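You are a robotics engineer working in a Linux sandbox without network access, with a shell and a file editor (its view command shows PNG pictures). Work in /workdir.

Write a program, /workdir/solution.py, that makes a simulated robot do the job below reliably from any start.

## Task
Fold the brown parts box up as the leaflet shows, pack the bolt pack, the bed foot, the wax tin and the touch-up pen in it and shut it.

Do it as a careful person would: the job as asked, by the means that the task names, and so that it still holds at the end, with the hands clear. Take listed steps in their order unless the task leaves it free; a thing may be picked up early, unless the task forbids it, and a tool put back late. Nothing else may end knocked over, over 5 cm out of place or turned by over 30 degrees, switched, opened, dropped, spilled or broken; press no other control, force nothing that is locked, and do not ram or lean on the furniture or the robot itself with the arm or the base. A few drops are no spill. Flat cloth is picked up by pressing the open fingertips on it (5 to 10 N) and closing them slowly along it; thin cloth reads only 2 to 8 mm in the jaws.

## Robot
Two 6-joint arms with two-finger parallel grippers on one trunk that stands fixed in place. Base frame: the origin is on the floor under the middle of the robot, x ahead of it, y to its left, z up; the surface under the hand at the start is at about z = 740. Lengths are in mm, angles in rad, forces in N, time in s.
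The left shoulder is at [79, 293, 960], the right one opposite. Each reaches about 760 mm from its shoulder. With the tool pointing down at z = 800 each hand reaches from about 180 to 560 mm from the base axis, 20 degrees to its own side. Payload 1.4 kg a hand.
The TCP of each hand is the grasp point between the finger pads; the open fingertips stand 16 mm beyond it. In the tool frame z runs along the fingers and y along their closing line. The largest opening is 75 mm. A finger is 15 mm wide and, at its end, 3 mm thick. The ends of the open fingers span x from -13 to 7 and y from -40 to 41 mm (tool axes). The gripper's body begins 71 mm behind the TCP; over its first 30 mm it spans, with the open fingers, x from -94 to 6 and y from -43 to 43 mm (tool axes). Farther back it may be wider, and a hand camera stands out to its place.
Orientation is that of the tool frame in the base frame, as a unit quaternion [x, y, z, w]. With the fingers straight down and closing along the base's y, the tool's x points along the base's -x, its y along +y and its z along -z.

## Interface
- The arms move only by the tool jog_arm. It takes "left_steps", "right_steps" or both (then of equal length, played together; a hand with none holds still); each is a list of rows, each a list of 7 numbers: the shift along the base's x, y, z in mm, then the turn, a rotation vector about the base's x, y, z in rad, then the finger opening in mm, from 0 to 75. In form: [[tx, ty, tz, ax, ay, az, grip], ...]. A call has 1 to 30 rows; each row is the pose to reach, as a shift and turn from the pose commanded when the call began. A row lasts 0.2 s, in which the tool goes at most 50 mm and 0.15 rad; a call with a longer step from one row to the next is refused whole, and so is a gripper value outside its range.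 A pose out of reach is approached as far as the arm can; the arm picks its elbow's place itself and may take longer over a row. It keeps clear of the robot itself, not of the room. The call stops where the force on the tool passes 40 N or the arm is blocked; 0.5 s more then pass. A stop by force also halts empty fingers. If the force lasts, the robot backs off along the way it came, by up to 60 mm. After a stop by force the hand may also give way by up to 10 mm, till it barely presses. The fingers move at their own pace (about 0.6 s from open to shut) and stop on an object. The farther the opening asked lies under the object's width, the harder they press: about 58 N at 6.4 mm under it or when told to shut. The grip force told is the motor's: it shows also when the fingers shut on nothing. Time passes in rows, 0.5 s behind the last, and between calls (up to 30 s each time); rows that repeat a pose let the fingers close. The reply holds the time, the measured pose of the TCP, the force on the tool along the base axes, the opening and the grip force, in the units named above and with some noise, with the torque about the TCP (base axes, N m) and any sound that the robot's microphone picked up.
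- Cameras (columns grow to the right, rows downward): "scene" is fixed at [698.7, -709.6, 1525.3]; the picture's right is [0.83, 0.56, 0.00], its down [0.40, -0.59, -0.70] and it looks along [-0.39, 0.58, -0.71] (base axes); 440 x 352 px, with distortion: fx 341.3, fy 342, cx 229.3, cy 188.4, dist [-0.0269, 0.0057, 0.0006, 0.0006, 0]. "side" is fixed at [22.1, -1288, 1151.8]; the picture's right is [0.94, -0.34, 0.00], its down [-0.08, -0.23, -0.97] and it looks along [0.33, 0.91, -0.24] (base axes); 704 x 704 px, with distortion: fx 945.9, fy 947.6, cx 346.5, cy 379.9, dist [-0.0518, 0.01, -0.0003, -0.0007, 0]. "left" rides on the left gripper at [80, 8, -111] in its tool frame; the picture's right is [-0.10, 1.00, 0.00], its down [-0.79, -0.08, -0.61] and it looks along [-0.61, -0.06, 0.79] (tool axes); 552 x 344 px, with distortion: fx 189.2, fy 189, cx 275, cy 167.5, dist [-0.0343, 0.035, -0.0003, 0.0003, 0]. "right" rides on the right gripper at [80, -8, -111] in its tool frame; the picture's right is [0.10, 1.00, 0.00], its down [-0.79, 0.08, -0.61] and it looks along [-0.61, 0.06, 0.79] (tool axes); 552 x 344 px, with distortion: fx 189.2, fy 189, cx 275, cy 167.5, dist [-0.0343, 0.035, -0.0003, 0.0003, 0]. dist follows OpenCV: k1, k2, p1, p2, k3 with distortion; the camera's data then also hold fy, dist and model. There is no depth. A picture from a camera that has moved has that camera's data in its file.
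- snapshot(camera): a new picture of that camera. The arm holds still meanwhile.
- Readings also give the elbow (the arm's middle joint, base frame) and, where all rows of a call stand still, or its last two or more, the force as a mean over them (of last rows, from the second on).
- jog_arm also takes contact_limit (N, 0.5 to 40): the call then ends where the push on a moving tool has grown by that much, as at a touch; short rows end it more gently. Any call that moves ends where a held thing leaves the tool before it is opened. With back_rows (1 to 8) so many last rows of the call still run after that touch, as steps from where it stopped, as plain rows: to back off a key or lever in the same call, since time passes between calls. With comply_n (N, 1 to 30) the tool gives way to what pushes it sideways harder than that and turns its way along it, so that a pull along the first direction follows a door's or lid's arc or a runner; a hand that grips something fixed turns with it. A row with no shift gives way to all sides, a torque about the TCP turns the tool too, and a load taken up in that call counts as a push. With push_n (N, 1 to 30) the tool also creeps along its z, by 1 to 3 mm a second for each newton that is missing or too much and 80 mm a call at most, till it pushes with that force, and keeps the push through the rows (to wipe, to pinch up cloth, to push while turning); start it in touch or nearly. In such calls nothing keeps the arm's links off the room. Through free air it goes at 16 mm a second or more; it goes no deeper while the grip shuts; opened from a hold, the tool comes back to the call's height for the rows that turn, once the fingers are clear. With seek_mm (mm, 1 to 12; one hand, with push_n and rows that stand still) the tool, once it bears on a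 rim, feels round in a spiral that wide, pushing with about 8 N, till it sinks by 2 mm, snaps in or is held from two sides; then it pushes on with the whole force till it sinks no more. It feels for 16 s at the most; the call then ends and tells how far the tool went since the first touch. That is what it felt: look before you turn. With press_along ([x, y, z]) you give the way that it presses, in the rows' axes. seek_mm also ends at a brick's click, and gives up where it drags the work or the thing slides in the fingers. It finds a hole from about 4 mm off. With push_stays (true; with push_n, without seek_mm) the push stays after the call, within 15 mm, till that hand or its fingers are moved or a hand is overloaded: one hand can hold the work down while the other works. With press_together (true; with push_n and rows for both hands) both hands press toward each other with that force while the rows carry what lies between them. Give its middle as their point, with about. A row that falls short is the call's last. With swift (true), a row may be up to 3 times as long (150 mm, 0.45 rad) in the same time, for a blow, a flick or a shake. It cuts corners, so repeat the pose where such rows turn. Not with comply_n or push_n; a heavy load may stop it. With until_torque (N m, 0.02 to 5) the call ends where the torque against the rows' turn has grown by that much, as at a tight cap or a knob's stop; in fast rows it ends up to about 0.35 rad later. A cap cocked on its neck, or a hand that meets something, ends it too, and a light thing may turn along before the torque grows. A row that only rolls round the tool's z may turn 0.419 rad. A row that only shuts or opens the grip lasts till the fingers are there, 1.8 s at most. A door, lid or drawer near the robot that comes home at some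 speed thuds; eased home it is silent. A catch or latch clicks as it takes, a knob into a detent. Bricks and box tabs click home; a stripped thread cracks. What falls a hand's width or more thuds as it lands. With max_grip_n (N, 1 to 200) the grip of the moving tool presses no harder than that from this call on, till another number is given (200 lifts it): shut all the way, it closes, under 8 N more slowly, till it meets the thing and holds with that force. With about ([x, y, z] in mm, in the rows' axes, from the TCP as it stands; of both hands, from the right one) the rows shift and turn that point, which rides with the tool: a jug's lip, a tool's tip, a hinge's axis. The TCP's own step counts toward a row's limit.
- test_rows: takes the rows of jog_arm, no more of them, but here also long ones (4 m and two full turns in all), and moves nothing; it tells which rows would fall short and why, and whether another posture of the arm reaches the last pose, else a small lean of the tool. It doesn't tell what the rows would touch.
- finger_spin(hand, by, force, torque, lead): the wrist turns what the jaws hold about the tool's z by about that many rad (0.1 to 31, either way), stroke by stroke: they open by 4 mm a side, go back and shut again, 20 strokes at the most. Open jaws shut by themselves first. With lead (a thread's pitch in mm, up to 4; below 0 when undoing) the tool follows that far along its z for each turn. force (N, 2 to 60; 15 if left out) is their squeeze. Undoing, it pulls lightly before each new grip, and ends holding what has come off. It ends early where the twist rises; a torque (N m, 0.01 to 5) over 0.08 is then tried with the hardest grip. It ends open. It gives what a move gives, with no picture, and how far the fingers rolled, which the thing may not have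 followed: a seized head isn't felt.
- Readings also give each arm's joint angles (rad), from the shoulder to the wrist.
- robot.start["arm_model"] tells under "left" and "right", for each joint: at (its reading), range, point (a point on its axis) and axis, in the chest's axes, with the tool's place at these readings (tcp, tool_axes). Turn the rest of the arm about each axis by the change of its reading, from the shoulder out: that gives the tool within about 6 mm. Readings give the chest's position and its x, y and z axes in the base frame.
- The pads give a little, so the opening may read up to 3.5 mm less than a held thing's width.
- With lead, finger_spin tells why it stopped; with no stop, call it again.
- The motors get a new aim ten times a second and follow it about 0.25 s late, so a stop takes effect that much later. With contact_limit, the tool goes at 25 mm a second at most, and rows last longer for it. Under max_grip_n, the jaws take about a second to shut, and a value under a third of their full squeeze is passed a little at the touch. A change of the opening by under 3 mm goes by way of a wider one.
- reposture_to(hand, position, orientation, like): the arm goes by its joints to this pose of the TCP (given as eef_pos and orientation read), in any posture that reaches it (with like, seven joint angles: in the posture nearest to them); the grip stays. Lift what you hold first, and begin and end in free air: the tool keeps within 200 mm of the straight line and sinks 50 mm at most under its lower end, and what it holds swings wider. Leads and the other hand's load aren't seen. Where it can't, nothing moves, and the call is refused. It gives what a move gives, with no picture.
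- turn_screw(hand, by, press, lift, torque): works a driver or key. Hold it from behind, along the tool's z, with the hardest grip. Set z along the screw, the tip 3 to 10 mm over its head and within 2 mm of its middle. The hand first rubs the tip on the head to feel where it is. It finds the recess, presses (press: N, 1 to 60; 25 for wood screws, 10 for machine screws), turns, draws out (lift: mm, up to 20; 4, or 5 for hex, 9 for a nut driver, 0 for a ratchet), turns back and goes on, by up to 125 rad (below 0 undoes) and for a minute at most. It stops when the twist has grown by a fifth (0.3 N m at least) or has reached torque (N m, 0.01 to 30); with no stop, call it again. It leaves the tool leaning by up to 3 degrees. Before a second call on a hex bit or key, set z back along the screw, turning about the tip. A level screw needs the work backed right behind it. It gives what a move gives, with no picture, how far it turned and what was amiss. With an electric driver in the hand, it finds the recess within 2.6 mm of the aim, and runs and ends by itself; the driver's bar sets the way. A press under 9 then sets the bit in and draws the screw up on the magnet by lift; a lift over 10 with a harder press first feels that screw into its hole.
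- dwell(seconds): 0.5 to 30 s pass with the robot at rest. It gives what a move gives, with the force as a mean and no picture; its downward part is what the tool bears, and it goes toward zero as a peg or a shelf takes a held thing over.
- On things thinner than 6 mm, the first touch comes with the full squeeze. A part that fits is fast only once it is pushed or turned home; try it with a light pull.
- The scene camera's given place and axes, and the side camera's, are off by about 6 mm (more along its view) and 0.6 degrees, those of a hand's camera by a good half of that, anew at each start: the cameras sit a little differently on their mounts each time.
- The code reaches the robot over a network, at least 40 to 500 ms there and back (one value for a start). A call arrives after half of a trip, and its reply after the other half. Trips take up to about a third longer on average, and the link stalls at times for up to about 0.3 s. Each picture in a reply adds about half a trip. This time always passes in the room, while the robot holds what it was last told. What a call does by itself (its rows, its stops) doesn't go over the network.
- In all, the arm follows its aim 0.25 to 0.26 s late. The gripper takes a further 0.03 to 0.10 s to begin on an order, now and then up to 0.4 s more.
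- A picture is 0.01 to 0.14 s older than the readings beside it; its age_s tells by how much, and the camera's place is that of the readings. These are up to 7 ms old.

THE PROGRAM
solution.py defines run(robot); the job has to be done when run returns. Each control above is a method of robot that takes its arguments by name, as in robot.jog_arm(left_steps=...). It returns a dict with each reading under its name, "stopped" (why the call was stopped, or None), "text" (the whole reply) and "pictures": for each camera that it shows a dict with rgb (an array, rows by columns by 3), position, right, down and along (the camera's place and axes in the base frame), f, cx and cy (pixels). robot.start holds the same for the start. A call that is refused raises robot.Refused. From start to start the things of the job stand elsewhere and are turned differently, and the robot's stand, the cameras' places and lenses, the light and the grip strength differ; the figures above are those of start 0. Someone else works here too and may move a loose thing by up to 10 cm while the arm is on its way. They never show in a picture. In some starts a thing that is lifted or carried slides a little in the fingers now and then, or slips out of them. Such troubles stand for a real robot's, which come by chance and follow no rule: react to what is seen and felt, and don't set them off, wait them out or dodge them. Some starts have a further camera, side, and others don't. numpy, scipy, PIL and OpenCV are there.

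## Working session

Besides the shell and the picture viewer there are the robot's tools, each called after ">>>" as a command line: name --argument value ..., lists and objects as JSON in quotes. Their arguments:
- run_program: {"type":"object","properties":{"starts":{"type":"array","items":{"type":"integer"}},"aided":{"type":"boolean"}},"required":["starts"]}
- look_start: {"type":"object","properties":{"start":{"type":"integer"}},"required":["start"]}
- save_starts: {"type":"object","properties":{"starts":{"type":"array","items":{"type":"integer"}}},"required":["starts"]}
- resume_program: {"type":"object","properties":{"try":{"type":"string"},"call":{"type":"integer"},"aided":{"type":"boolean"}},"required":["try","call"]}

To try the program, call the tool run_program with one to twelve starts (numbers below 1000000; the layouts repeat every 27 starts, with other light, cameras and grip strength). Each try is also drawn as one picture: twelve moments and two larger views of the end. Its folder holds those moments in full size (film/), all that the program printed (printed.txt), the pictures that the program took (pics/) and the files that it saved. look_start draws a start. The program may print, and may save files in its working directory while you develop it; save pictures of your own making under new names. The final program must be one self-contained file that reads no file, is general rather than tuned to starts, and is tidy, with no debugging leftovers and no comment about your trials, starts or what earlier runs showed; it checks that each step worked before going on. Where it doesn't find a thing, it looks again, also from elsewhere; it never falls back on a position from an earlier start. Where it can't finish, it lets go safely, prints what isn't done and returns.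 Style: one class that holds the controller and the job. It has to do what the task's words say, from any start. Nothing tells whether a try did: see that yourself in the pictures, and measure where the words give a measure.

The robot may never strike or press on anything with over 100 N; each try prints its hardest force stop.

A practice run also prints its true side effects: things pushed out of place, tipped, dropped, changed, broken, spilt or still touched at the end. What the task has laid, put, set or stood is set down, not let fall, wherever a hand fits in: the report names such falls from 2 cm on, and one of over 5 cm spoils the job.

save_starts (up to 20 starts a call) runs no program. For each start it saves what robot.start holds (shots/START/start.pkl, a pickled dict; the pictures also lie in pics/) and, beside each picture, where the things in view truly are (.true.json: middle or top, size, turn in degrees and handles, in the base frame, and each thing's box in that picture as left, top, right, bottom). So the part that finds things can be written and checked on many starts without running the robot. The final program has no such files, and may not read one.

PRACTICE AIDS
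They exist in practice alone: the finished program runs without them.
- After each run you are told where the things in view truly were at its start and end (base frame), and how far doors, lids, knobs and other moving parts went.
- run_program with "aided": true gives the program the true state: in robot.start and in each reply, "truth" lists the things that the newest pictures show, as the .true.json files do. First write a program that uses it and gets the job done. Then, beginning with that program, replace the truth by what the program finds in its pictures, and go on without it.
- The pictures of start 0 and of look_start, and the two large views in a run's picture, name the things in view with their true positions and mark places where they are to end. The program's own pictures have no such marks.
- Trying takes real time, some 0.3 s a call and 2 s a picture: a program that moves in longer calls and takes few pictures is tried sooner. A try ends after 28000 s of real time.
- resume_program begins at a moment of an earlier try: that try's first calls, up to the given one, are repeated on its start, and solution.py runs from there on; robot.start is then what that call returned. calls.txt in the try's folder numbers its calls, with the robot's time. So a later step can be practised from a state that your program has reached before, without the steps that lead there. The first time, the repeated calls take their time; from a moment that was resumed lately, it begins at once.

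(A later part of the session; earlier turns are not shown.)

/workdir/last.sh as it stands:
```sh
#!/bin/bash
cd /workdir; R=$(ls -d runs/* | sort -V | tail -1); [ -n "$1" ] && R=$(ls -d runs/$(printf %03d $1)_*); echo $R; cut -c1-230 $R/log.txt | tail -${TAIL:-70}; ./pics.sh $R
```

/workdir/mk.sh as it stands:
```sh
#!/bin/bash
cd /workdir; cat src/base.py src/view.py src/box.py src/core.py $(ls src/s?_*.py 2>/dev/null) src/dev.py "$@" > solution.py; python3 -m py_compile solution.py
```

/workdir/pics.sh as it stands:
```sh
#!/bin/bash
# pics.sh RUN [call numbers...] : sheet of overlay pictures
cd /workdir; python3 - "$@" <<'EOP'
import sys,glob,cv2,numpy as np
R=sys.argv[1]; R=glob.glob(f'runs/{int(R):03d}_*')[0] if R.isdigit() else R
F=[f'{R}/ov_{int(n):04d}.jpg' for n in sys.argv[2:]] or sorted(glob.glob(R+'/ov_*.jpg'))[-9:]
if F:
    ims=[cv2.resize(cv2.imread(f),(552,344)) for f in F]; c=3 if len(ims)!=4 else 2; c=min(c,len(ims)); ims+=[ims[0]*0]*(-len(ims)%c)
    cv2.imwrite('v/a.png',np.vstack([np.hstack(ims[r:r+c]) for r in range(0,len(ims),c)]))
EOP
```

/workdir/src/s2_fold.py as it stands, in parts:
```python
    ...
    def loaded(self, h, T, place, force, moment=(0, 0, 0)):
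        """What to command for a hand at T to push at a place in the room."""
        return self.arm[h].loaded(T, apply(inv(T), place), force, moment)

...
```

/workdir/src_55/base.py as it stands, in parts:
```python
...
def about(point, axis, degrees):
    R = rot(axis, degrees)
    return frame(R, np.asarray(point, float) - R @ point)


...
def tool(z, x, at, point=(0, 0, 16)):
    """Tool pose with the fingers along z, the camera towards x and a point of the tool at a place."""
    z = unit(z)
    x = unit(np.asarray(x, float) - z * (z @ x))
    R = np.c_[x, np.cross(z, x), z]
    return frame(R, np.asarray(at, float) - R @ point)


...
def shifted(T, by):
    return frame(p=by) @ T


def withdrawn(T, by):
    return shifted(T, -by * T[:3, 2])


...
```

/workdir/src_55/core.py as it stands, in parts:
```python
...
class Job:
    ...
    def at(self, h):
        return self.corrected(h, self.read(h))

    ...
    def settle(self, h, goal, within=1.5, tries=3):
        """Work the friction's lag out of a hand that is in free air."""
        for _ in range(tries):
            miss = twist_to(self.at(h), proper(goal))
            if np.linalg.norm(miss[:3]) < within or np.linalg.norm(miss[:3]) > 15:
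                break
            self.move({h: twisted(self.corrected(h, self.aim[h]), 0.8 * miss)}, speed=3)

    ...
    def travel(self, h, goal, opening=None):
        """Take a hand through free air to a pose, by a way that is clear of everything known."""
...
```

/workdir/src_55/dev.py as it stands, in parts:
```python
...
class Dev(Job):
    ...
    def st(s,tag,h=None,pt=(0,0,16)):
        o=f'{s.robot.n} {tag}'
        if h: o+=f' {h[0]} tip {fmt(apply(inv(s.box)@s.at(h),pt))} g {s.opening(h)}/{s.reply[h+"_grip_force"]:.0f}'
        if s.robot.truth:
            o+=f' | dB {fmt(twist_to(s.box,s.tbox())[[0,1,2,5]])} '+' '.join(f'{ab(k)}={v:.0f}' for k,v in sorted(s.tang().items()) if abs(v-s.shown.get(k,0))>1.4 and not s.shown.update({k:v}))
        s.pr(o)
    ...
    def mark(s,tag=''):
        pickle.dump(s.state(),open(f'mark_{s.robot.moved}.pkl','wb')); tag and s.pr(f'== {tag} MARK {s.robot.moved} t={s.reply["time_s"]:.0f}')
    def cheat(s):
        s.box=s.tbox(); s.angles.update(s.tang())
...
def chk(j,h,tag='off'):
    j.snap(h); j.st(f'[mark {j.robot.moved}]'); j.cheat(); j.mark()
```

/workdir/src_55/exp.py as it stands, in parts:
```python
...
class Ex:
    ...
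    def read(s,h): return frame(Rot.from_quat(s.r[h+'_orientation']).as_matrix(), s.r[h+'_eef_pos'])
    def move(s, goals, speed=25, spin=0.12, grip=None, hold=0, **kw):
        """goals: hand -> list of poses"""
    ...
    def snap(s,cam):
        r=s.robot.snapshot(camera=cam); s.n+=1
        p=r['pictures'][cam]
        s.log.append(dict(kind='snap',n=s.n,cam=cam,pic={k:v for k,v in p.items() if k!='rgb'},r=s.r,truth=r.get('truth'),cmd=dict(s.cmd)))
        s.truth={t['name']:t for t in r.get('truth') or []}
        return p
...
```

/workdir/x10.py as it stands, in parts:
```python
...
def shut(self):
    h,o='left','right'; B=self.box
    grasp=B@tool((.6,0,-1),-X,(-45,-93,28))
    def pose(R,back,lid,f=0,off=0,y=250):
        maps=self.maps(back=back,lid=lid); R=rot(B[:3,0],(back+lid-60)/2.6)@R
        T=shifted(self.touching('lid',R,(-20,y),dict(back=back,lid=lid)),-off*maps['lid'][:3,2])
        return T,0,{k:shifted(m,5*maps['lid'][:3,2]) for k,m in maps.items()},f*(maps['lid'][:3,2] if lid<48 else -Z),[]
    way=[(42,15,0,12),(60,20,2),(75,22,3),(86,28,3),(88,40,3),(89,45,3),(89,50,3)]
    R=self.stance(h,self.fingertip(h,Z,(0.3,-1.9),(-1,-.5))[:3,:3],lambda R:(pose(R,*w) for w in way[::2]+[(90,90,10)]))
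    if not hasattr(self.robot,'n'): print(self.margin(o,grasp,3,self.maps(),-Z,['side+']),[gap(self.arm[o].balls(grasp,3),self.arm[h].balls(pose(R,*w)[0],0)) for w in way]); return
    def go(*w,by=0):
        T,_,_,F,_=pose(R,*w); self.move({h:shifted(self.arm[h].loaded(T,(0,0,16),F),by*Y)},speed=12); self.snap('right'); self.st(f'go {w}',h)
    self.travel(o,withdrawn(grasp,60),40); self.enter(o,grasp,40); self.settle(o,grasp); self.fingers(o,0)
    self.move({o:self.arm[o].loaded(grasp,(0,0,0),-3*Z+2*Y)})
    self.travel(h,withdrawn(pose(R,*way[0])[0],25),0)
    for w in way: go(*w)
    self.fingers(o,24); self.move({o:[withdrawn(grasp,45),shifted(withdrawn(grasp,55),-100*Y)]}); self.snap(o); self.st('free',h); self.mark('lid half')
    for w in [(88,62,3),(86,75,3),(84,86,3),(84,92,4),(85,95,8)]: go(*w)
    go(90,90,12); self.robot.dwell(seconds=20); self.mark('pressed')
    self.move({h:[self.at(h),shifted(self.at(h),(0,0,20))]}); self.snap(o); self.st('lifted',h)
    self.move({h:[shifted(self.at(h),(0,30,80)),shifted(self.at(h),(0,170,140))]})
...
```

>>> resume_program --try "061_start0" --call 718 --aided true

```text
start 0: the program ran to its end; ended at 1401 s after 42 calls; force stops 0; side effects: none; picture: runs/064_start0/film.png
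truly, at the start (base frame, mm): brown parts box middle [466.0, -21.0, 741.0], turned 3.0 degrees; bolt pack middle [540.0, -431.0, 751.0], turned -109.0 degrees; brown parts box inside top [466.0, -19.0, 743.0], turned 3.0 degrees; bed foot middle [419.0, -475.0, 751.0], turned 164.0 degrees; wax tin middle [484.0, 426.0, 750.0], turned 46.0 degrees; touch-up pen middle [347.0, 391.0, 749.0], turned 100.0 degrees; brown parts box left front ear middle [354.0, -148.0, 741.0], turned to -0.0 degrees (shut 90.0, open 0.0); brown parts box left lid wing middle [348.0, 217.0, 741.0], turned to 0.0 degrees (shut 90.0, open 0.0); brown parts box left back ear middle [344.0, 96.0, 741.0], turned to 0.0 degrees (shut 90.0, open 0.0); brown parts box lid middle [456.0, 219.0, 741.0], turned to 0.0 degrees (shut 90.0, open 0.0); brown parts box wall top middle [473.0, -172.0, 741.0], turned to -0.0 degrees (shut 90.0, open 0.0); brown parts box inner wall middle [474.0, -200.0, 741.0], turned to 0.0 degrees (shut 90.0, open 0.0); brown parts box front wall middle [471.0, -143.0, 741.0], turned to -0.0 degrees (shut 90.0, open 0.0); brown parts box back wall middle [461.0, 102.0, 741.0], turned to -0.0 degrees (shut 90.0, open 0.0); brown parts box left side middle [349.0, -26.0, 741.0], turned to 0.0 degrees (shut 90.0, open 0.0); brown parts box lid flap middle [451.0, 331.0, 741.0], turned to 0.0 degrees (shut 90.0, open 0.0)
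truly, at the end (base frame, mm): brown parts box middle [401.0, -26.0, 741.0], turned 9.0 degrees; bolt pack middle [540.0, -431.0, 751.0], turned -109.0 degrees; brown parts box inside top [401.0, -25.0, 743.0], turned 9.0 degrees; bed foot middle [419.0, -475.0, 751.0], turned 164.0 degrees; wax tin middle [484.0, 426.0, 750.0], turned 46.0 degrees; touch-up pen middle [348.0, 395.0, 749.0], turned 93.0 degrees; brown parts box wall top middle [415.0, -119.0, 793.0], turned to 78.9 degrees (shut 90.0, open 0.0); brown parts box front wall middle [416.0, -122.0, 767.0], turned to 89.6 degrees (shut 90.0, open 0.0); brown parts box lid middle [386.0, 70.0, 869.0], turned to 55.4 degrees (shut 90.0, open 0.0); brown parts box lid flap middle [393.0, 24.0, 967.0], turned to 37.9 degrees (shut 90.0, open 0.0); brown parts box right lid wing middle [476.0, 64.0, 866.0], turned to 88.8 degrees (shut 90.0, open 0.0); brown parts box left lid wing middle [302.0, 37.0, 866.0], turned to 85.0 degrees (shut 90.0, open 0.0); brown parts box left side middle [310.0, -40.0, 767.0], turned to 89.1 degrees (shut 90.0, open 0.0); brown parts box back wall middle [384.0, 84.0, 762.0], turned to 53.2 degrees (shut 90.0, open 0.0); brown parts box right back ear middle [449.0, 77.0, 767.0], turned to 86.9 degrees (shut 90.0, open 0.0); brown parts box left back ear middle [324.0, 57.0, 767.0], turned to 88.4 degrees (shut 90.0, open 0.0)
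truly, parts that move: brown parts box left front ear turns from 90 (shut) to 0 (open) degrees: -0 at the start, -0 to 89.6 on the way, 89.6 at the end; brown parts box left lid wing turns from 90 (shut) to 0 (open) degrees: 0 at the start, 0 to 87.8 on the way, 85 at the end; brown parts box left back ear turns from 90 (shut) to 0 (open) degrees: 0 at the start, 0 to 91.1 on the way, 88.4 at the end; brown parts box lid turns from 90 (shut) to 0 (open) degrees: 0 at the start, 0 to 87.9 on the way, 55.4 at the end; brown parts box wall top turns from 90 (shut) to 0 (open) degrees: -0 at the start, -0 to 80.2 on the way, 78.9 at the end; brown parts box inner wall turns from 90 (shut) to 0 (open) degrees: 0 at the start, 0 to 100.7 on the way, 100.2 at the end; brown parts box front wall turns from 90 (shut) to 0 (open) degrees: -0 at the start, -0 to 89.6 on the way, 89.6 at the end; brown parts box back wall turns from 90 (shut) to 0 (open) degrees: -0 at the start, -0 to 90.5 on the way, 53.2 at the end
```

```bash
cd /workdir; ./last.sh
```

```text
runs/064_start0
stance left 15 z 0.1,-0.9,-0.5 cam -1.0,-0.2,0.1
727 go (42, 15, 0, 12) l tip -18,203,108 g 0.0/45 | dB 0,2,1,0 back=41 be+=87 be-=91 flap=91 front=90 fe-=90 inner=101 lid=15 s-=89 top=80 w+=89 w-=85
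729 go (60, 20, 2) l tip -20,139,146 g 0.0/44 | dB 0,2,1,0 back=63 lid=18
731 go (75, 22, 3) l tip -20,95,152 g 0.0/44 | dB 0,2,1,0 back=77 lid=21
733 go (86, 28, 3) l tip -19,55,148 g 0.0/45 | dB 0,2,1,0 back=90 lid=25
735 go (88, 40, 3) l tip -19,32,135 g 0.0/44 | dB 0,2,1,0 lid=38
737 go (89, 45, 3) l tip -19,27,130 g 0.0/44 | dB 0,2,1,0 lid=42
739 go (89, 50, 3) l tip -18,27,129 g 0.0/44 | dB 0,2,0,0 
742 free l tip -18,27,121 g 0.0/45 | dB -1,-15,0,-3 be+=90 flap=72 lid=39
== lid half MARK 741 t=1367
744 go (88, 62, 3) l tip -20,15,98 g 0.0/44 | dB -1,-16,0,-3 lid=56 w-=87
746 go (86, 75, 3) l tip -20,7,81 g 0.0/45 | dB -1,-16,0,-3 lid=70 s+=89
748 go (84, 86, 3) l tip -20,3,68 g 0.0/45 | dB -1,-16,0,-3 flap=70 lid=81
750 go (84, 92, 4) l tip -21,2,64 g 0.0/45 | dB -1,-16,0,-3 flap=58 lid=84
752 go (85, 95, 8) l tip -21,2,60 g 0.0/44 | dB -1,-16,0,-3 flap=38 lid=86
754 go (90, 90, 12) l tip -21,2,59 g 0.0/45 | dB -1,-16,0,-3 flap=32
== pressed MARK 753 t=1374
757 lifted l tip -21,2,76 g 0.0/44 | dB -1,-17,0,-3 back=88 flap=38 lid=79
760 [mark 758] | dB -1,-22,0,-2 back=53 be+=87 be-=88 lid=55 w-=85
```

```bash
cd /workdir
python3 - <<'E'
s=open('x10.py').read()
s=s.replace("(88,40,3),(89,45,3),(89,50,3)]","(88,38,4)]").replace("if lid<48","if lid<35").replace("[(88,62,3),","[(88,50,4),(88,62,3),")
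s=s.replace("[withdrawn(grasp,45),shifted(withdrawn(grasp,55),-100*Y)]","[withdrawn(about(grasp[:3,3],X,12)@grasp,40),shifted(withdrawn(about(grasp[:3,3],X,20)@grasp,55),-100*Y)]")
open('x10.py','w').write(s)
E
./mk.sh x10.py
```

```text
(no output)
```

>>> resume_program --try "061_start0" --call 718 --aided true

```text
start 0: the program ran to its end; ended at 1400 s after 40 calls; force stops 0; side effects: none; picture: runs/065_start0/film.png
truly, at the start (base frame, mm): brown parts box middle [466.0, -21.0, 741.0], turned 3.0 degrees; bolt pack middle [540.0, -431.0, 751.0], turned -109.0 degrees; brown parts box inside top [466.0, -19.0, 743.0], turned 3.0 degrees; bed foot middle [419.0, -475.0, 751.0], turned 164.0 degrees; wax tin middle [484.0, 426.0, 750.0], turned 46.0 degrees; touch-up pen middle [347.0, 391.0, 749.0], turned 100.0 degrees; brown parts box left front ear middle [354.0, -148.0, 741.0], turned to -0.0 degrees (shut 90.0, open 0.0); brown parts box left lid wing middle [348.0, 217.0, 741.0], turned to 0.0 degrees (shut 90.0, open 0.0); brown parts box left back ear middle [344.0, 96.0, 741.0], turned to 0.0 degrees (shut 90.0, open 0.0); brown parts box lid middle [456.0, 219.0, 741.0], turned to 0.0 degrees (shut 90.0, open 0.0); brown parts box wall top middle [473.0, -172.0, 741.0], turned to -0.0 degrees (shut 90.0, open 0.0); brown parts box inner wall middle [474.0, -200.0, 741.0], turned to 0.0 degrees (shut 90.0, open 0.0); brown parts box front wall middle [471.0, -143.0, 741.0], turned to -0.0 degrees (shut 90.0, open 0.0); brown parts box back wall middle [461.0, 102.0, 741.0], turned to -0.0 degrees (shut 90.0, open 0.0); brown parts box left side middle [349.0, -26.0, 741.0], turned to 0.0 degrees (shut 90.0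, open 0.0); brown parts box lid flap middle [451.0, 331.0, 741.0], turned to 0.0 degrees (shut 90.0, open 0.0)
truly, at the end (base frame, mm): brown parts box middle [414.0, -50.0, 741.0], turned 15.0 degrees; bolt pack middle [540.0, -431.0, 751.0], turned -109.0 degrees; brown parts box inside top [414.0, -48.0, 743.0], turned 15.0 degrees; bed foot middle [419.0, -475.0, 751.0], turned 164.0 degrees; wax tin middle [484.0, 426.0, 750.0], turned 46.0 degrees; touch-up pen middle [348.0, 395.0, 749.0], turned 93.0 degrees; brown parts box lid flap middle [391.0, 38.0, 961.0], turned to 91.2 degrees (shut 90.0, open 0.0); brown parts box wall top middle [437.0, -141.0, 793.0], turned to 78.7 degrees (shut 90.0, open 0.0); brown parts box front wall middle [438.0, -144.0, 767.0], turned to 89.6 degrees (shut 90.0, open 0.0); brown parts box lid middle [384.0, 67.0, 872.0], turned to 44.8 degrees (shut 90.0, open 0.0); brown parts box left side middle [325.0, -73.0, 767.0], turned to 88.8 degrees (shut 90.0, open 0.0); brown parts box right lid wing middle [473.0, 69.0, 874.0], turned to 88.8 degrees (shut 90.0, open 0.0); brown parts box left lid wing middle [303.0, 25.0, 874.0], turned to 85.0 degrees (shut 90.0, open 0.0); brown parts box back wall middle [386.0, 59.0, 761.0], turned to 50.5 degrees (shut 90.0, open 0.0); brown parts box right back ear middle [452.0, 58.0, 768.0], turned to 86.9 degrees (shut 90.0, open 0.0); brown parts box left back ear middle [329.0, 25.0, 768.0], turned to 88.8 degrees (shut 90.0, open 0.0)
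truly, parts that move: brown parts box left front ear turns from 90 (shut) to 0 (open) degrees: -0 at the start, -0 to 89.6 on the way, 89.6 at the end; brown parts box left lid wing turns from 90 (shut) to 0 (open) degrees: 0 at the start, 0 to 87.4 on the way, 85 at the end; brown parts box left back ear turns from 90 (shut) to 0 (open) degrees: 0 at the start, 0 to 91.1 on the way, 88.8 at the end; brown parts box lid turns from 90 (shut) to 0 (open) degrees: 0 at the start, 0 to 75.4 on the way, 44.8 at the end; brown parts box wall top turns from 90 (shut) to 0 (open) degrees: -0 at the start, -0 to 80.1 on the way, 78.7 at the end; brown parts box inner wall turns from 90 (shut) to 0 (open) degrees: 0 at the start, 0 to 100.8 on the way, 100.3 at the end; brown parts box front wall turns from 90 (shut) to 0 (open) degrees: -0 at the start, -0 to 89.6 on the way, 89.6 at the end; brown parts box back wall turns from 90 (shut) to 0 (open) degrees: -0 at the start, -0 to 90.5 on the way, 50.5 at the end
```

```bash
cd /workdir; TAIL=14 ./last.sh
```

```text
runs/065_start0
733 go (86, 28, 3) l tip -20,55,147 g 0.2/45 | dB -1,3,1,0 back=90 lid=25
735 go (88, 38, 4) l tip -21,48,125 g 0.2/44 | dB -1,3,1,0 lid=35
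738 free l tip -21,48,125 g 0.2/45 | dB 0,0,0,0 be+=90 lid=33
== lid half MARK 737 t=1365
740 go (88, 50, 4) l tip -21,32,111 g 0.2/45 | dB 0,-1,0,0 lid=47 s+=89
742 go (88, 62, 3) l tip -21,16,97 g 0.2/45 | dB 1,-5,0,1 lid=60 w-=87
744 go (86, 75, 3) l tip -20,9,80 g 0.2/44 | dB 1,-5,0,1 lid=73
746 go (84, 86, 3) l tip -19,5,76 g 0.2/44 | dB 2,-7,0,0 lid=75
748 go (84, 92, 4) l tip -19,2,75 g 0.2/44 | dB 3,-10,0,0 
750 go (85, 95, 8) l tip -19,3,74 g 0.2/45 | dB 3,-10,0,0 
752 go (90, 90, 12) l tip -20,2,74 g 0.2/44 | dB 3,-10,0,0 
== pressed MARK 751 t=1374
755 lifted l tip -20,2,89 g 0.2/45 | dB 2,-14,0,1 lid=68
758 [mark 756] | dB 12,-46,0,4 back=50 be+=87 be-=89 lid=45 w-=85
```

```bash
cd /workdir; cp x10.py x12_shut.py
cat > x10.py <<'E'
RESUME=(65,751)
def main(j):
    h,o='left','right'; j.snap(o); j.cheat(); B=j.box
    T=j.at(h); j.move({h:j.arm[h].loaded(shifted(T,-6*Z),(0,0,16),-3*Z)})
    P=B@tool((0.2,1.3,-1),(0,1,1),(0,-112,68))
    j.travel(o,withdrawn(P,30),0); j.move({o:P}); j.settle(o,P)
    for d in (28,38,48): j.move({o:shifted(P,d*B[:3,1])},speed=5); j.snap(o); j.st('tuck',o)
    j.move({h:j.arm[h].loaded(shifted(T,-10*Z),(0,0,16),-3*Z)}); j.snap(o); j.st('down',h)
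    j.move({o:withdrawn(P,60)})
    j.move({h:j.arm[h].loaded(shifted(T,-24*Z),(0,0,16),-12*Z)},speed=6); j.snap(o); j.st('press',h); j.robot.dwell(seconds=30); j.mark('shut')
    j.move({h:[j.at(h),shifted(j.at(h),(0,0,20))]}); j.snap(o); j.st('lifted',h)
    j.move({h:[shifted(j.at(h),(0,30,80)),shifted(j.at(h),(0,170,140))]}); chk(j,o)
E
./mk.sh x10.py
```

```text
(no output)
```

>>> resume_program --try "065_start0" --call 751 --aided true

```text
start 0: the program ran to its end; ended at 1428 s after 22 calls; force stops 0; side effects: none; picture: runs/066_start0/film.png
truly, at the start (base frame, mm): brown parts box middle [466.0, -21.0, 741.0], turned 3.0 degrees; bolt pack middle [540.0, -431.0, 751.0], turned -109.0 degrees; brown parts box inside top [466.0, -19.0, 743.0], turned 3.0 degrees; bed foot middle [419.0, -475.0, 751.0], turned 164.0 degrees; wax tin middle [484.0, 426.0, 750.0], turned 46.0 degrees; touch-up pen middle [347.0, 391.0, 749.0], turned 100.0 degrees; brown parts box left front ear middle [354.0, -148.0, 741.0], turned to -0.0 degrees (shut 90.0, open 0.0); brown parts box left lid wing middle [348.0, 217.0, 741.0], turned to 0.0 degrees (shut 90.0, open 0.0); brown parts box left back ear middle [344.0, 96.0, 741.0], turned to 0.0 degrees (shut 90.0, open 0.0); brown parts box lid middle [456.0, 219.0, 741.0], turned to 0.0 degrees (shut 90.0, open 0.0); brown parts box wall top middle [473.0, -172.0, 741.0], turned to -0.0 degrees (shut 90.0, open 0.0); brown parts box inner wall middle [474.0, -200.0, 741.0], turned to 0.0 degrees (shut 90.0, open 0.0); brown parts box front wall middle [471.0, -143.0, 741.0], turned to -0.0 degrees (shut 90.0, open 0.0); brown parts box back wall middle [461.0, 102.0, 741.0], turned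 to -0.0 degrees (shut 90.0, open 0.0); brown parts box left side middle [349.0, -26.0, 741.0], turned to 0.0 degrees (shut 90.0, open 0.0); brown parts box lid flap middle [451.0, 331.0, 741.0], turned to 0.0 degrees (shut 90.0, open 0.0)
truly, at the end (base frame, mm): brown parts box middle [407.0, -10.0, 741.0], turned 12.0 degrees; bolt pack middle [540.0, -431.0, 751.0], turned -109.0 degrees; bed foot middle [419.0, -475.0, 751.0], turned 164.0 degrees; wax tin middle [484.0, 426.0, 750.0], turned 46.0 degrees; touch-up pen middle [348.0, 395.0, 749.0], turned 93.0 degrees; brown parts box wall top middle [426.0, -101.0, 793.0], turned to 78.6 degrees (shut 90.0, open 0.0); brown parts box front wall middle [427.0, -105.0, 767.0], turned to 89.6 degrees (shut 90.0, open 0.0); brown parts box inner wall middle [425.0, -98.0, 769.0], turned to 100.4 degrees (shut 90.0, open 0.0); brown parts box lid flap middle [424.0, -93.0, 765.0], turned to 91.7 degrees (shut 90.0, open 0.0); brown parts box lid middle [406.0, -5.0, 789.0], turned to 91.9 degrees (shut 90.0, open 0.0); brown parts box back wall middle [386.0, 85.0, 767.0], turned to 90.1 degrees (shut 90.0, open 0.0); brown parts box left lid wing middle [320.0, -26.0, 769.0], turned to 88.0 degrees (shut 90.0, open 0.0); brown parts box left side middle [317.0, -29.0, 767.0], turned to 89.5 degrees (shut 90.0, open 0.0); brown parts box right back ear middle [449.0, 95.0, 767.0], turned to 89.7 degrees (shut 90.0, open 0.0); brown parts box right lid wing middle [492.0, 10.0, 769.0], turned to 88.8 degrees (shut 90.0, open 0.0); brown parts box right side middle [496.0, 9.0, 767.0], turned to 89.5 degrees (shut 90.0, open 0.0)
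truly, parts that move: brown parts box left front ear turns from 90 (shut) to 0 (open) degrees: -0 at the start, -0 to -0 on the way, -0 at the end; brown parts box left lid wing turns from 90 (shut) to 0 (open) degrees: 0 at the start, 0 to 88 on the way, 88 at the end; brown parts box left back ear turns from 90 (shut) to 0 (open) degrees: 0 at the start, 0 to 91.1 on the way, 91 at the end; brown parts box lid turns from 90 (shut) to 0 (open) degrees: 0 at the start, 0 to 93 on the way, 91.9 at the end; brown parts box wall top turns from 90 (shut) to 0 (open) degrees: -0 at the start, -0 to 80.1 on the way, 78.6 at the end; brown parts box inner wall turns from 90 (shut) to 0 (open) degrees: 0 at the start, 0 to 100.4 on the way, 100.4 at the end; brown parts box front wall turns from 90 (shut) to 0 (open) degrees: -0 at the start, -0 to 89.6 on the way, 89.6 at the end; brown parts box back wall turns from 90 (shut) to 0 (open) degrees: -0 at the start, -0 to 90.5 on the way, 90.1 at the end
```

```bash
cd /workdir; TAIL=14 ./last.sh
```

```text
runs/066_start0
759 tuck r tip -1,-91,65 g 0.0/44 | dB 0,0,0,0 back=90 be+=90 be-=91 flap=92 front=90 lid=75 s-=89 top=79 w+=89 w-=87
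761 tuck r tip 1,-80,64 g 0.0/44 | dB 2,3,0,0 back=89 flap=111 lid=81
763 tuck r tip 2,-73,62 g 0.0/45 | dB 1,4,0,1 flap=124 inner=100
765 down l tip -18,17,68 g 0.1/44 | dB 1,4,0,1 back=87 be-=90 flap=129 lid=85
768 press l tip -17,16,52 g 0.1/44 | dB 1,4,0,1 back=89 flap=92 lid=93
== shut MARK 767 t=1392
771 lifted l tip -18,15,67 g 0.1/44 | dB 2,4,0,1 be-=91
773 [mark 772] | dB 2,4,0,1 
```

```bash
cd /workdir; cp x10.py x13_tuck.py
for r in runs/0{0[1-9],1[0-9],2[0-2],54,55,56}_*; do echo -n "$(basename $r) $(stat -c %y $r/film.png | cut -c12-19); "; done; echo; ls -l --time-style=full-iso runs/055*/ | awk '{print $7,$9}' | sort | sed -n '2,3p;$p'; ls runs/055*/film | tail -2; cat src/view.py
```

```text
003_start4 00:00:00; 004_start4 00:00:00; 005_start11 00:00:00; 006_start20 00:00:00; 007_start17 00:00:00; 008_start17 00:00:00; 009_start17 00:00:00; 010_start17 00:00:00; 011_start17 00:00:00; 012_start17 00:00:00; 013_start13 00:00:00; 014_start13 00:00:00; 015_start13 00:00:00; 016_start13 00:00:00; 017_start7 00:00:00; 018_start7 00:00:00; 019_start7 00:00:00; 020_start7 00:00:00; 021_start7 00:00:00; 022_start0 00:00:00; 054_start0 00:00:00; 055_start0 00:00:00; 056_start0 00:00:00; 
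00:00:00.000000000 calls.txt
00:00:00.000000000 film.png
20:32:47.497326059 film
10_849s.png
11_890s.png


def nudged(T, step):
    """T moved in its own frame by a turn (degrees) and a shift (mm)."""
    return T @ frame(rotv(np.radians(step[:3])), step[3:6])


def along_line(corners, step):
    """Points spread over a chain of edges, and the direction of the edge at each."""
    points, ways = [], []
    for a, b in zip(corners, corners[1:]):
        count = int(round(np.linalg.norm(b - a) / step))
        points += [a + (b - a) * (i + 0.5) / count for i in range(count)]
        ways += [unit(b - a)] * count
    return np.reshape(points, (-1, 3)), np.reshape(ways, (-1, 3))


class View:
    """A picture together with its camera."""

    def __init__(self, picture):
        self.rgb = cv2.GaussianBlur(np.asarray(picture["rgb"], np.float32), (0, 0), 0.7)
        self.log = np.log(self.rgb + 6)
        warmth = self.log[..., 0] - self.log[..., 2]
        self.traits = np.dstack([np.clip(np.minimum(warmth, 2 - warmth), 0, 0.8), self.log.mean(2)])
        self.hidden = np.zeros(warmth.shape, np.uint8)
        self.camera = self.tool = None
        axes = np.array([picture["right"], picture["down"], picture["along"]]).T
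        self.pose = frame(Rot.from_matrix(axes).as_matrix(), picture["position"])
        self.focal = np.array([picture["f"], picture.get("fy", picture["f"])])
        self.centre = np.array([picture["cx"], picture["cy"]])
        self.dist = np.array(picture.get("dist", [0] * 5), float)

    def project(self, points, pose=None):
        p = apply(inv(self.pose if pose is None else pose), points)
        depth = np.maximum(p[..., 2], 1e-3)
        x, y = np.clip(p[..., 0] / depth, -5, 5), np.clip(p[..., 1] / depth, -5, 5)
        k1, k2, p1, p2, k3 = self.dist
        r = x * x + y * y
        radial = 1 + r * (k1 + r * (k2 + r * k3))
        return self.centre + self.focal * np.stack([x * radial + 2 * p1 * x * y + p2 * (r + 2 * x * x),
                                                    y * radial + p1 * (r + 2 * y * y) + 2 * p2 * x * y], -1)

    def rays(self, pixels):
        flat = (np.reshape(pixels, (-1, 1, 2)) - self.centre) / self.focal
        flat = cv2.undistortPoints(flat, np.eye(3), self.dist)[:, 0]
        return np.c_[flat, np.ones(len(flat))] @ self.pose[:3, :3].T

    def on_level(self, pixels, z):
        """Where the rays of these pixels meet a level plane."""
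        rays = self.rays(pixels)
        return self.pose[:3, 3] + rays * (z - self.pose[2, 3]) / np.minimum(rays[:, 2:], -1e-3)

    def shows(self, pixels, margin=3):
        return ((pixels >= margin) & (pixels < np.array(self.rgb.shape[1::-1]) - 1 - margin)).all(-1)

    @staticmethod
    def sample(image, pixels):
        pixels = np.clip(pixels, -1e3, 1e4).astype(np.float32)
        return cv2.remap(image, pixels[..., 0], pixels[..., 1], cv2.INTER_LINEAR, borderMode=cv2.BORDER_REPLICATE)

    def hide_balls(self, balls):
        depth = apply(inv(self.pose), balls[:, :3])[:, 2]
        balls, depth = balls[depth > 40], depth[depth > 40]
        for pixel, radius in zip(self.project(balls[:, :3]), self.focal[0] * (balls[:, 3] + 8) / depth + 3):
            if abs(pixel).max() < 2000:
                cv2.circle(self.hidden, tuple(int(c) for c in pixel), int(radius), 255, -1)

    def hide_fingers(self, mount, opening):
        mask = np.zeros_like(self.hidden)
        body = [(7, y, z) for y in (-58, 58) for z in (-62, -100)] + [(-60, y, -110) for y in (-60, 60)]
        cv2.fillConvexPoly(mask, cv2.convexHull(self.project(np.array(body), mount).astype(np.int32)), 255)
        for side in (1, -1):
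            root = (np.array([(-40, 0, -70), (6, 26, -72), (6, 28, -57)]) + (0, opening / 2, 0)) * (1, side, 1)
            outline = self.project(np.vstack([finger_outline(side, opening), root]), mount)
            cv2.fillPoly(mask, [outline.round().astype(np.int32)], 255)
        self.hidden |= cv2.dilate(mask, np.ones((9, 9), np.uint8))

    def across(self, points, ways, inner, reach, pose=None):
        """Lines of pixels across edges, from the side of the inner points outwards: pixels, normals, offsets."""
        pixels = self.project(points, pose)
        normals = unit(self.project(points + ways, pose) - pixels + 1e-9)[:, ::-1] * (1, -1)
        normals *= np.where(((self.project(inner, pose) - pixels) * normals).sum(1) > 0, -1, 1)[:, None]
        offsets = np.arange(-reach, reach + 0.01, 0.25)
        return pixels[:, None] + offsets[:, None] * normals[:, None], normals, offsets


def finger_outline(side, opening):
    """The edge of a finger as its own hand's camera sees it, in the tool's frame."""
    corners = [(6, 24.7, -52), (6, 9.6, -16), (6, 6.7, -6), (6, 3, 15.6), (6, 0, 15.6), (-3, 0, 15.6),
               (-10.3, 0, 8), (-18.3, 0, -2), (-37.4, 0, -32)]
    return (np.array(corners) + (0, opening / 2, 0)) * (1, side, 1)


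def camera_mount(view, nominal, opening):
    """The hand camera's true pose in the tool's frame, from where the fingers show in its picture."""
    parts = [along_line(finger_outline(side, opening), 1.5) for side in (1, -1)]
    points, ways = (np.vstack(both) for both in zip(*parts))
    side = np.sign(points[:, 1:2])
    inner = points + np.where(points[:, :1] > 5.9, -side * Y - 0.3 * Z, side * Y)
    step = np.zeros(6)
    for reach in (12, 7, 4, 3, 3):
        lines, normals, _ = view.across(points, ways, inner, reach, nudged(nominal, step))
        profile = view.sample(view.rgb, lines).mean(2)
        rise = profile[:, 8:] - profile[:, :-8]
        found, ok = lines[np.arange(len(lines)), rise.argmax(1) + 4], rise.max(1) > 14

        def misfit(step):
            off = ((view.project(points, nudged(nominal, step)) - found) * normals).sum(1)[ok]
            return np.r_[soften(off, max(0.5, reach / 6)), step / [0.2, 0.2, 0.2, 2, 2, 3.6]]
        step = least_squares(misfit, step).x
    return nudged(nominal, step)


def soften(misfit, scale):
    """Residuals whose squares grow ever more slowly beyond a scale."""
    return np.sign(misfit) * scale * np.sqrt(np.log1p((misfit / scale) ** 2))
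```

View /workdir/runs/066_start0/ov_0773.jpg

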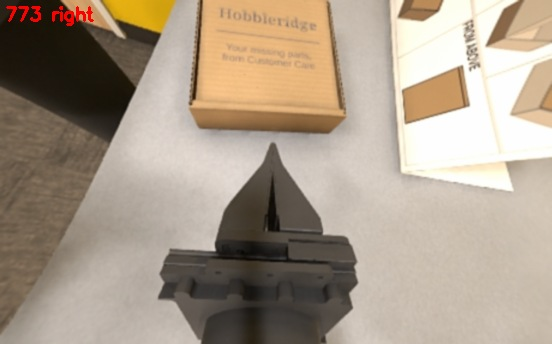

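```bash
cd /workdir && ls && wc src/*.py x1[0-3]*.py && cat src/base.py
```

```text
__pycache__
cal1.py
cal2.py
cal3.py
cal4.py
cal5.pkl
e1.py
e2.py
e3.py
e4.py
e5.py
e6.py
e7.py
e7b.py
e8.py
e9.py
last.sh
mk.sh
pics
pics.sh
runs
shots
solution.py
src
src_55
start0
t1.py
t10.py
t2.py
t3.py
t4.py
t5.py
t6.py
t7.py
t8.py
t9.py
templ.npy
util.py
v
x1.py
x10.py
x11_raise.py
x12_shut.py
x13_tuck.py
x2.py
x3.py
x4.py
x5.py
x6.py
x7.py
x8.py
x9.py
  204  1192  7701 src/base.py
  148  1055  7514 src/box.py
  237  1437 12182 src/core.py
   90   429  5906 src/dev.py
   95   470  6425 src/exp.py
   50   309  2630 src/s1_find.py
  384  2747 21732 src/s2_fold.py
  117   777  6031 src/view.py
   12    34   793 x10.py
   24    81  1753 x11_raise.py
   24    78  1816 x12_shut.py
   12    34   793 x13_tuck.py
 1397  8643 75276 total
from itertools import product, takewhile

import numpy as np
import cv2
from scipy.spatial.transform import Rotation as Rot
from scipy.optimize import least_squares

HANDS = ("left", "right")
X, Y, Z = np.eye(3)
DOWN = np.diag([-1.0, 1.0, -1.0])
TABLE = 740.0
PRESS = 18.0  # N that pin the card to the table
SET = 0.59  # the share of a bend that a crease keeps
HOLD = 20.0  # s for which a crease is held bent so that it sets
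CREASE = 340.0  # N mm that bend a long crease
TURNS = sorted(((a, b, c, np.linalg.norm([a, b, c / 3])) for a, b, c in
                product(range(-48, 49, 12), range(-48, 49, 12), range(-180, 180, 20))), key=lambda turn: turn[3])


def unit(v):
    v = np.asarray(v, float)
    return v / np.linalg.norm(v, axis=-1, keepdims=True)


def rotv(v):
    """Matrix of a rotation vector."""
    return cv2.Rodrigues(np.asarray(v, float))[0]


def rot(axis, degrees):
    return rotv(np.asarray(axis, float) * np.radians(degrees))


def logr(R):
    return Rot.from_matrix(R).as_rotvec()


def frame(R=np.eye(3), p=(0, 0, 0)):
    T = np.eye(4)
    T[:3, :3], T[:3, 3] = R, p
    return T


def inv(T):
    return frame(T[:3, :3].T, -T[:3, :3].T @ T[:3, 3])


def apply(T, P):
    return np.asarray(P, float) @ T[:3, :3].T + T[:3, 3]


def about(point, axis, degrees):
    R = rot(axis, degrees)
    return frame(R, np.asarray(point, float) - R @ point)


def blend(A, B, s):
    return frame(rotv(s * logr(B[:3, :3] @ A[:3, :3].T)) @ A[:3, :3], (1 - s) * A[:3, 3] + s * B[:3, 3])


def wrap(a):
    return (a + np.pi) % (2 * np.pi) - np.pi


def sind(a):
    return np.sin(np.radians(a))


def cosd(a):
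    return np.cos(np.radians(a))


def tool(z, x, at, point=(0, 0, 16)):
    """Tool pose with the fingers along z, the camera towards x and a point of the tool at a place."""
    z = unit(z)
    x = unit(np.asarray(x, float) - z * (z @ x))
    R = np.c_[x, np.cross(z, x), z]
    return frame(R, np.asarray(at, float) - R @ point)


def tip_at(R, place):
    return frame(R, place - 16 * R[:, 2])


def proper(T):
    """The same tool pose with right-handed axes; the gripper is its own mirror image."""
    return T if np.linalg.det(T) > 0 else T * (1, -1, 1, 1)


def shifted(T, by):
    return frame(p=by) @ T


def withdrawn(T, by):
    return shifted(T, -by * T[:3, 2])


def twisted(T, twist):
    """T shifted (mm) and turned (degrees) about its own origin, along the base's axes."""
    return frame(rotv(np.radians(twist[3:6])) @ T[:3, :3], T[:3, 3] + twist[:3])


def twist_to(A, B):
    return np.r_[B[:3, 3] - A[:3, 3], np.degrees(logr(B[:3, :3] @ A[:3, :3].T))]


def hand_balls(opening):
    """Spheres (x, y, z, radius) that fill the gripper and its camera, in the tool's frame."""
    finger = [(3, 2, 13, 3), (-5, 2, 13, 3), (2, 3, 3, 4), (-12, 3, 3, 4), (1, 4, -9, 5), (-11, 4, -9, 5),
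              (-22, 4, -9, 5), (0, 6, -22, 7), (-16, 6, -22, 7), (-31, 6, -22, 7), (-3, 9, -37, 10),
              (-22, 9, -37, 10), (-42, 9, -37, 10), (-6, 13, -56, 14), (-32, 13, -56, 14),
              (-58, 13, -56, 14), (-83, 13, -61, 14)]
    balls = [(x, s * (y + opening / 2), z, r) for s in (1, -1) for x, y, z, r in finger]
    balls += [(x, y, -76, 17) for x in (-8, -44, -80) for y in (-30, 0, 30)]
    balls += [(-44, 0, z, 31) for z in (-105, -135, -165, -190)]
    balls += [(-82, 0, -97, 18), (10, 0, -122, 10), (35, 0, -122, 10), (60, 0, -122, 12), (88, 0, -120, 25)]
    return np.array(balls, float)


class Arm:
    """Kinematics, springiness and bulk of one arm, in the base frame."""
    USED = [0, 1, 3, 4, 5, 6]
    LEVEL = np.array([0, 0, np.pi / 2, 0, np.pi / 2, 0])
    STIFF = np.array([80, 80, 80, 10, 10, 10]) * 1e3

    def __init__(self, model, chest):
        self.q0 = np.array(model["at"])[self.USED]
        self.range = np.array(model["range"])[self.USED]
        self.point = np.array(model["point"])[self.USED] + chest
        self.axis = unit(np.array(model["axis"])[self.USED])
        axes = Rot.from_matrix(np.array(model["tool_axes"]).T).as_matrix()
        self.tool0 = frame(axes, np.array(model["tcp"]) + chest)
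        self.point, self.axis, self.tool0 = self.chain(self.LEVEL)
        self.q0 = self.LEVEL
        self.point[4, 2] = self.point[5, 2]

    def chain(self, q):
        """Joint points, joint axes and the tool's pose at these joint angles."""
        R, t, points, axes = np.eye(3), np.zeros(3), [], []
        for p, a, d in zip(self.point, self.axis, q - self.q0):
            points.append(R @ p + t)
            axes.append(R @ a)
            R = R @ rotv(a * d)
            t = points[-1] - R @ p
        return np.array(points), np.array(axes), frame(R, t) @ self.tool0

    def jacobian(self, q, point):
        points, axes, _ = self.chain(q)
        return np.vstack([np.cross(axes, point - points).T, axes.T])

    def solve(self, T):
        """Joint angles for a pose, and the least room (rad) that they leave to the joints' ends."""
        P, A, T = self.point, self.axis, proper(T)
        w = apply(T @ inv(self.tool0), P[4]) - P[0]
        azimuth = np.arctan2(w[1], w[0])
        M = rotv(-azimuth * Z) @ T[:3, :3] @ self.tool0[:3, :3].T
        pitch, swing = np.arctan2(-M[2, 0], M[0, 0]), np.arcsin(np.clip(M[1, 0], -1, 1))
        roll = np.arctan2(-M[1, 2], M[1, 1])
        link = P[4, 0] - P[3, 0]
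        out = np.hypot(w[0], w[1]) - link * np.cos(pitch) - (P[1, 0] - P[0, 0])
        up = w[2] + P[0, 2] - P[1, 2] + link * np.sin(pitch)
        a, b, c = P[2, 2] - P[1, 2], np.linalg.norm(P[3] - P[2]), np.hypot(out, up)
        cosine = (c * c - a * a - b * b) / (2 * a * b)
        bend = np.arccos(np.clip(cosine, -1, 1))
        q2 = np.arctan2(out, up) - np.arctan2(b * np.sin(bend), a + b * np.cos(bend))
        q3 = bend + np.arctan2(P[3, 2] - P[2, 2], P[3, 0] - P[2, 0])
        q = np.array([azimuth * A[0, 2], q2, q3, wrap(pitch - q2 - q3 + np.pi / 2),
                      np.pi / 2 + swing * A[4, 2], roll * A[5, 0]])
        room = min(np.min(q - self.range[:, 0]), np.min(self.range[:, 1] - q), (a + b - c) / 100)
        return q, room

    def loaded(self, T, point, force, moment=(0, 0, 0)):
        """The pose to command so that the tool rests at T while a point of it pushes (N) and twists (N mm)."""
        q = self.solve(T)[0]
        J = self.jacobian(q, apply(T, point))
        return self.chain(q + J.T @ np.r_[force, moment] / self.STIFF)[2] @ inv(self.chain(q)[2]) @ T

    def flaws(self, T):
        """The twist of the tool for one spread of each flaw: joint zeros, sag, the arm's seat, the tool's seat."""
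        T = proper(T)
        q = self.solve(T)[0]
        P, A, _ = self.chain(q)
        J = self.jacobian(q, T[:3, 3]) * np.repeat([np.pi / 180, 1], 3)[:, None]
        sag = [np.cross(A[j], (P[j + 1:5] - P[j]).sum(0))[2] / 1000 for j in (1, 2, 3)]
        seat = np.kron(np.diag([1.5, 0.3]), T[:3, :3])
        return np.c_[J * (1.2, 1.2, 1.2, 2.5, 2.5, 2.5), J[:, 1:4] * sag, 4 * np.eye(6, 3), seat]

    def balls(self, T, opening):
        """Spheres (x, y, z, radius) that fill the arm and its hand at a pose."""
        P, A, _ = self.chain(self.solve(T)[0])
        hand = hand_balls(opening)
        links = [[*(P[1] + s * (P[2] - P[1])), 42] for s in np.linspace(0.6, 1, 3)]
        links += [[*(P[2] + s * (P[3] - P[2])), 42] for s in np.linspace(0.15, 1, 7)]
        links += [[*(P[4] + 66 * A[4] * self.axis[4, 2]), 47]]
        return np.vstack([np.c_[apply(T, hand[:, :3]), hand[:, 3]], links])


def gap(a, b):
    """Clearance between two sets of spheres."""
    return np.min(np.linalg.norm(a[:, None, :3] - b[None, :, :3], axis=2) - a[:, None, 3] - b[None, :, 3])


def other_hand(h):
    return HANDS[h == "left"]
```

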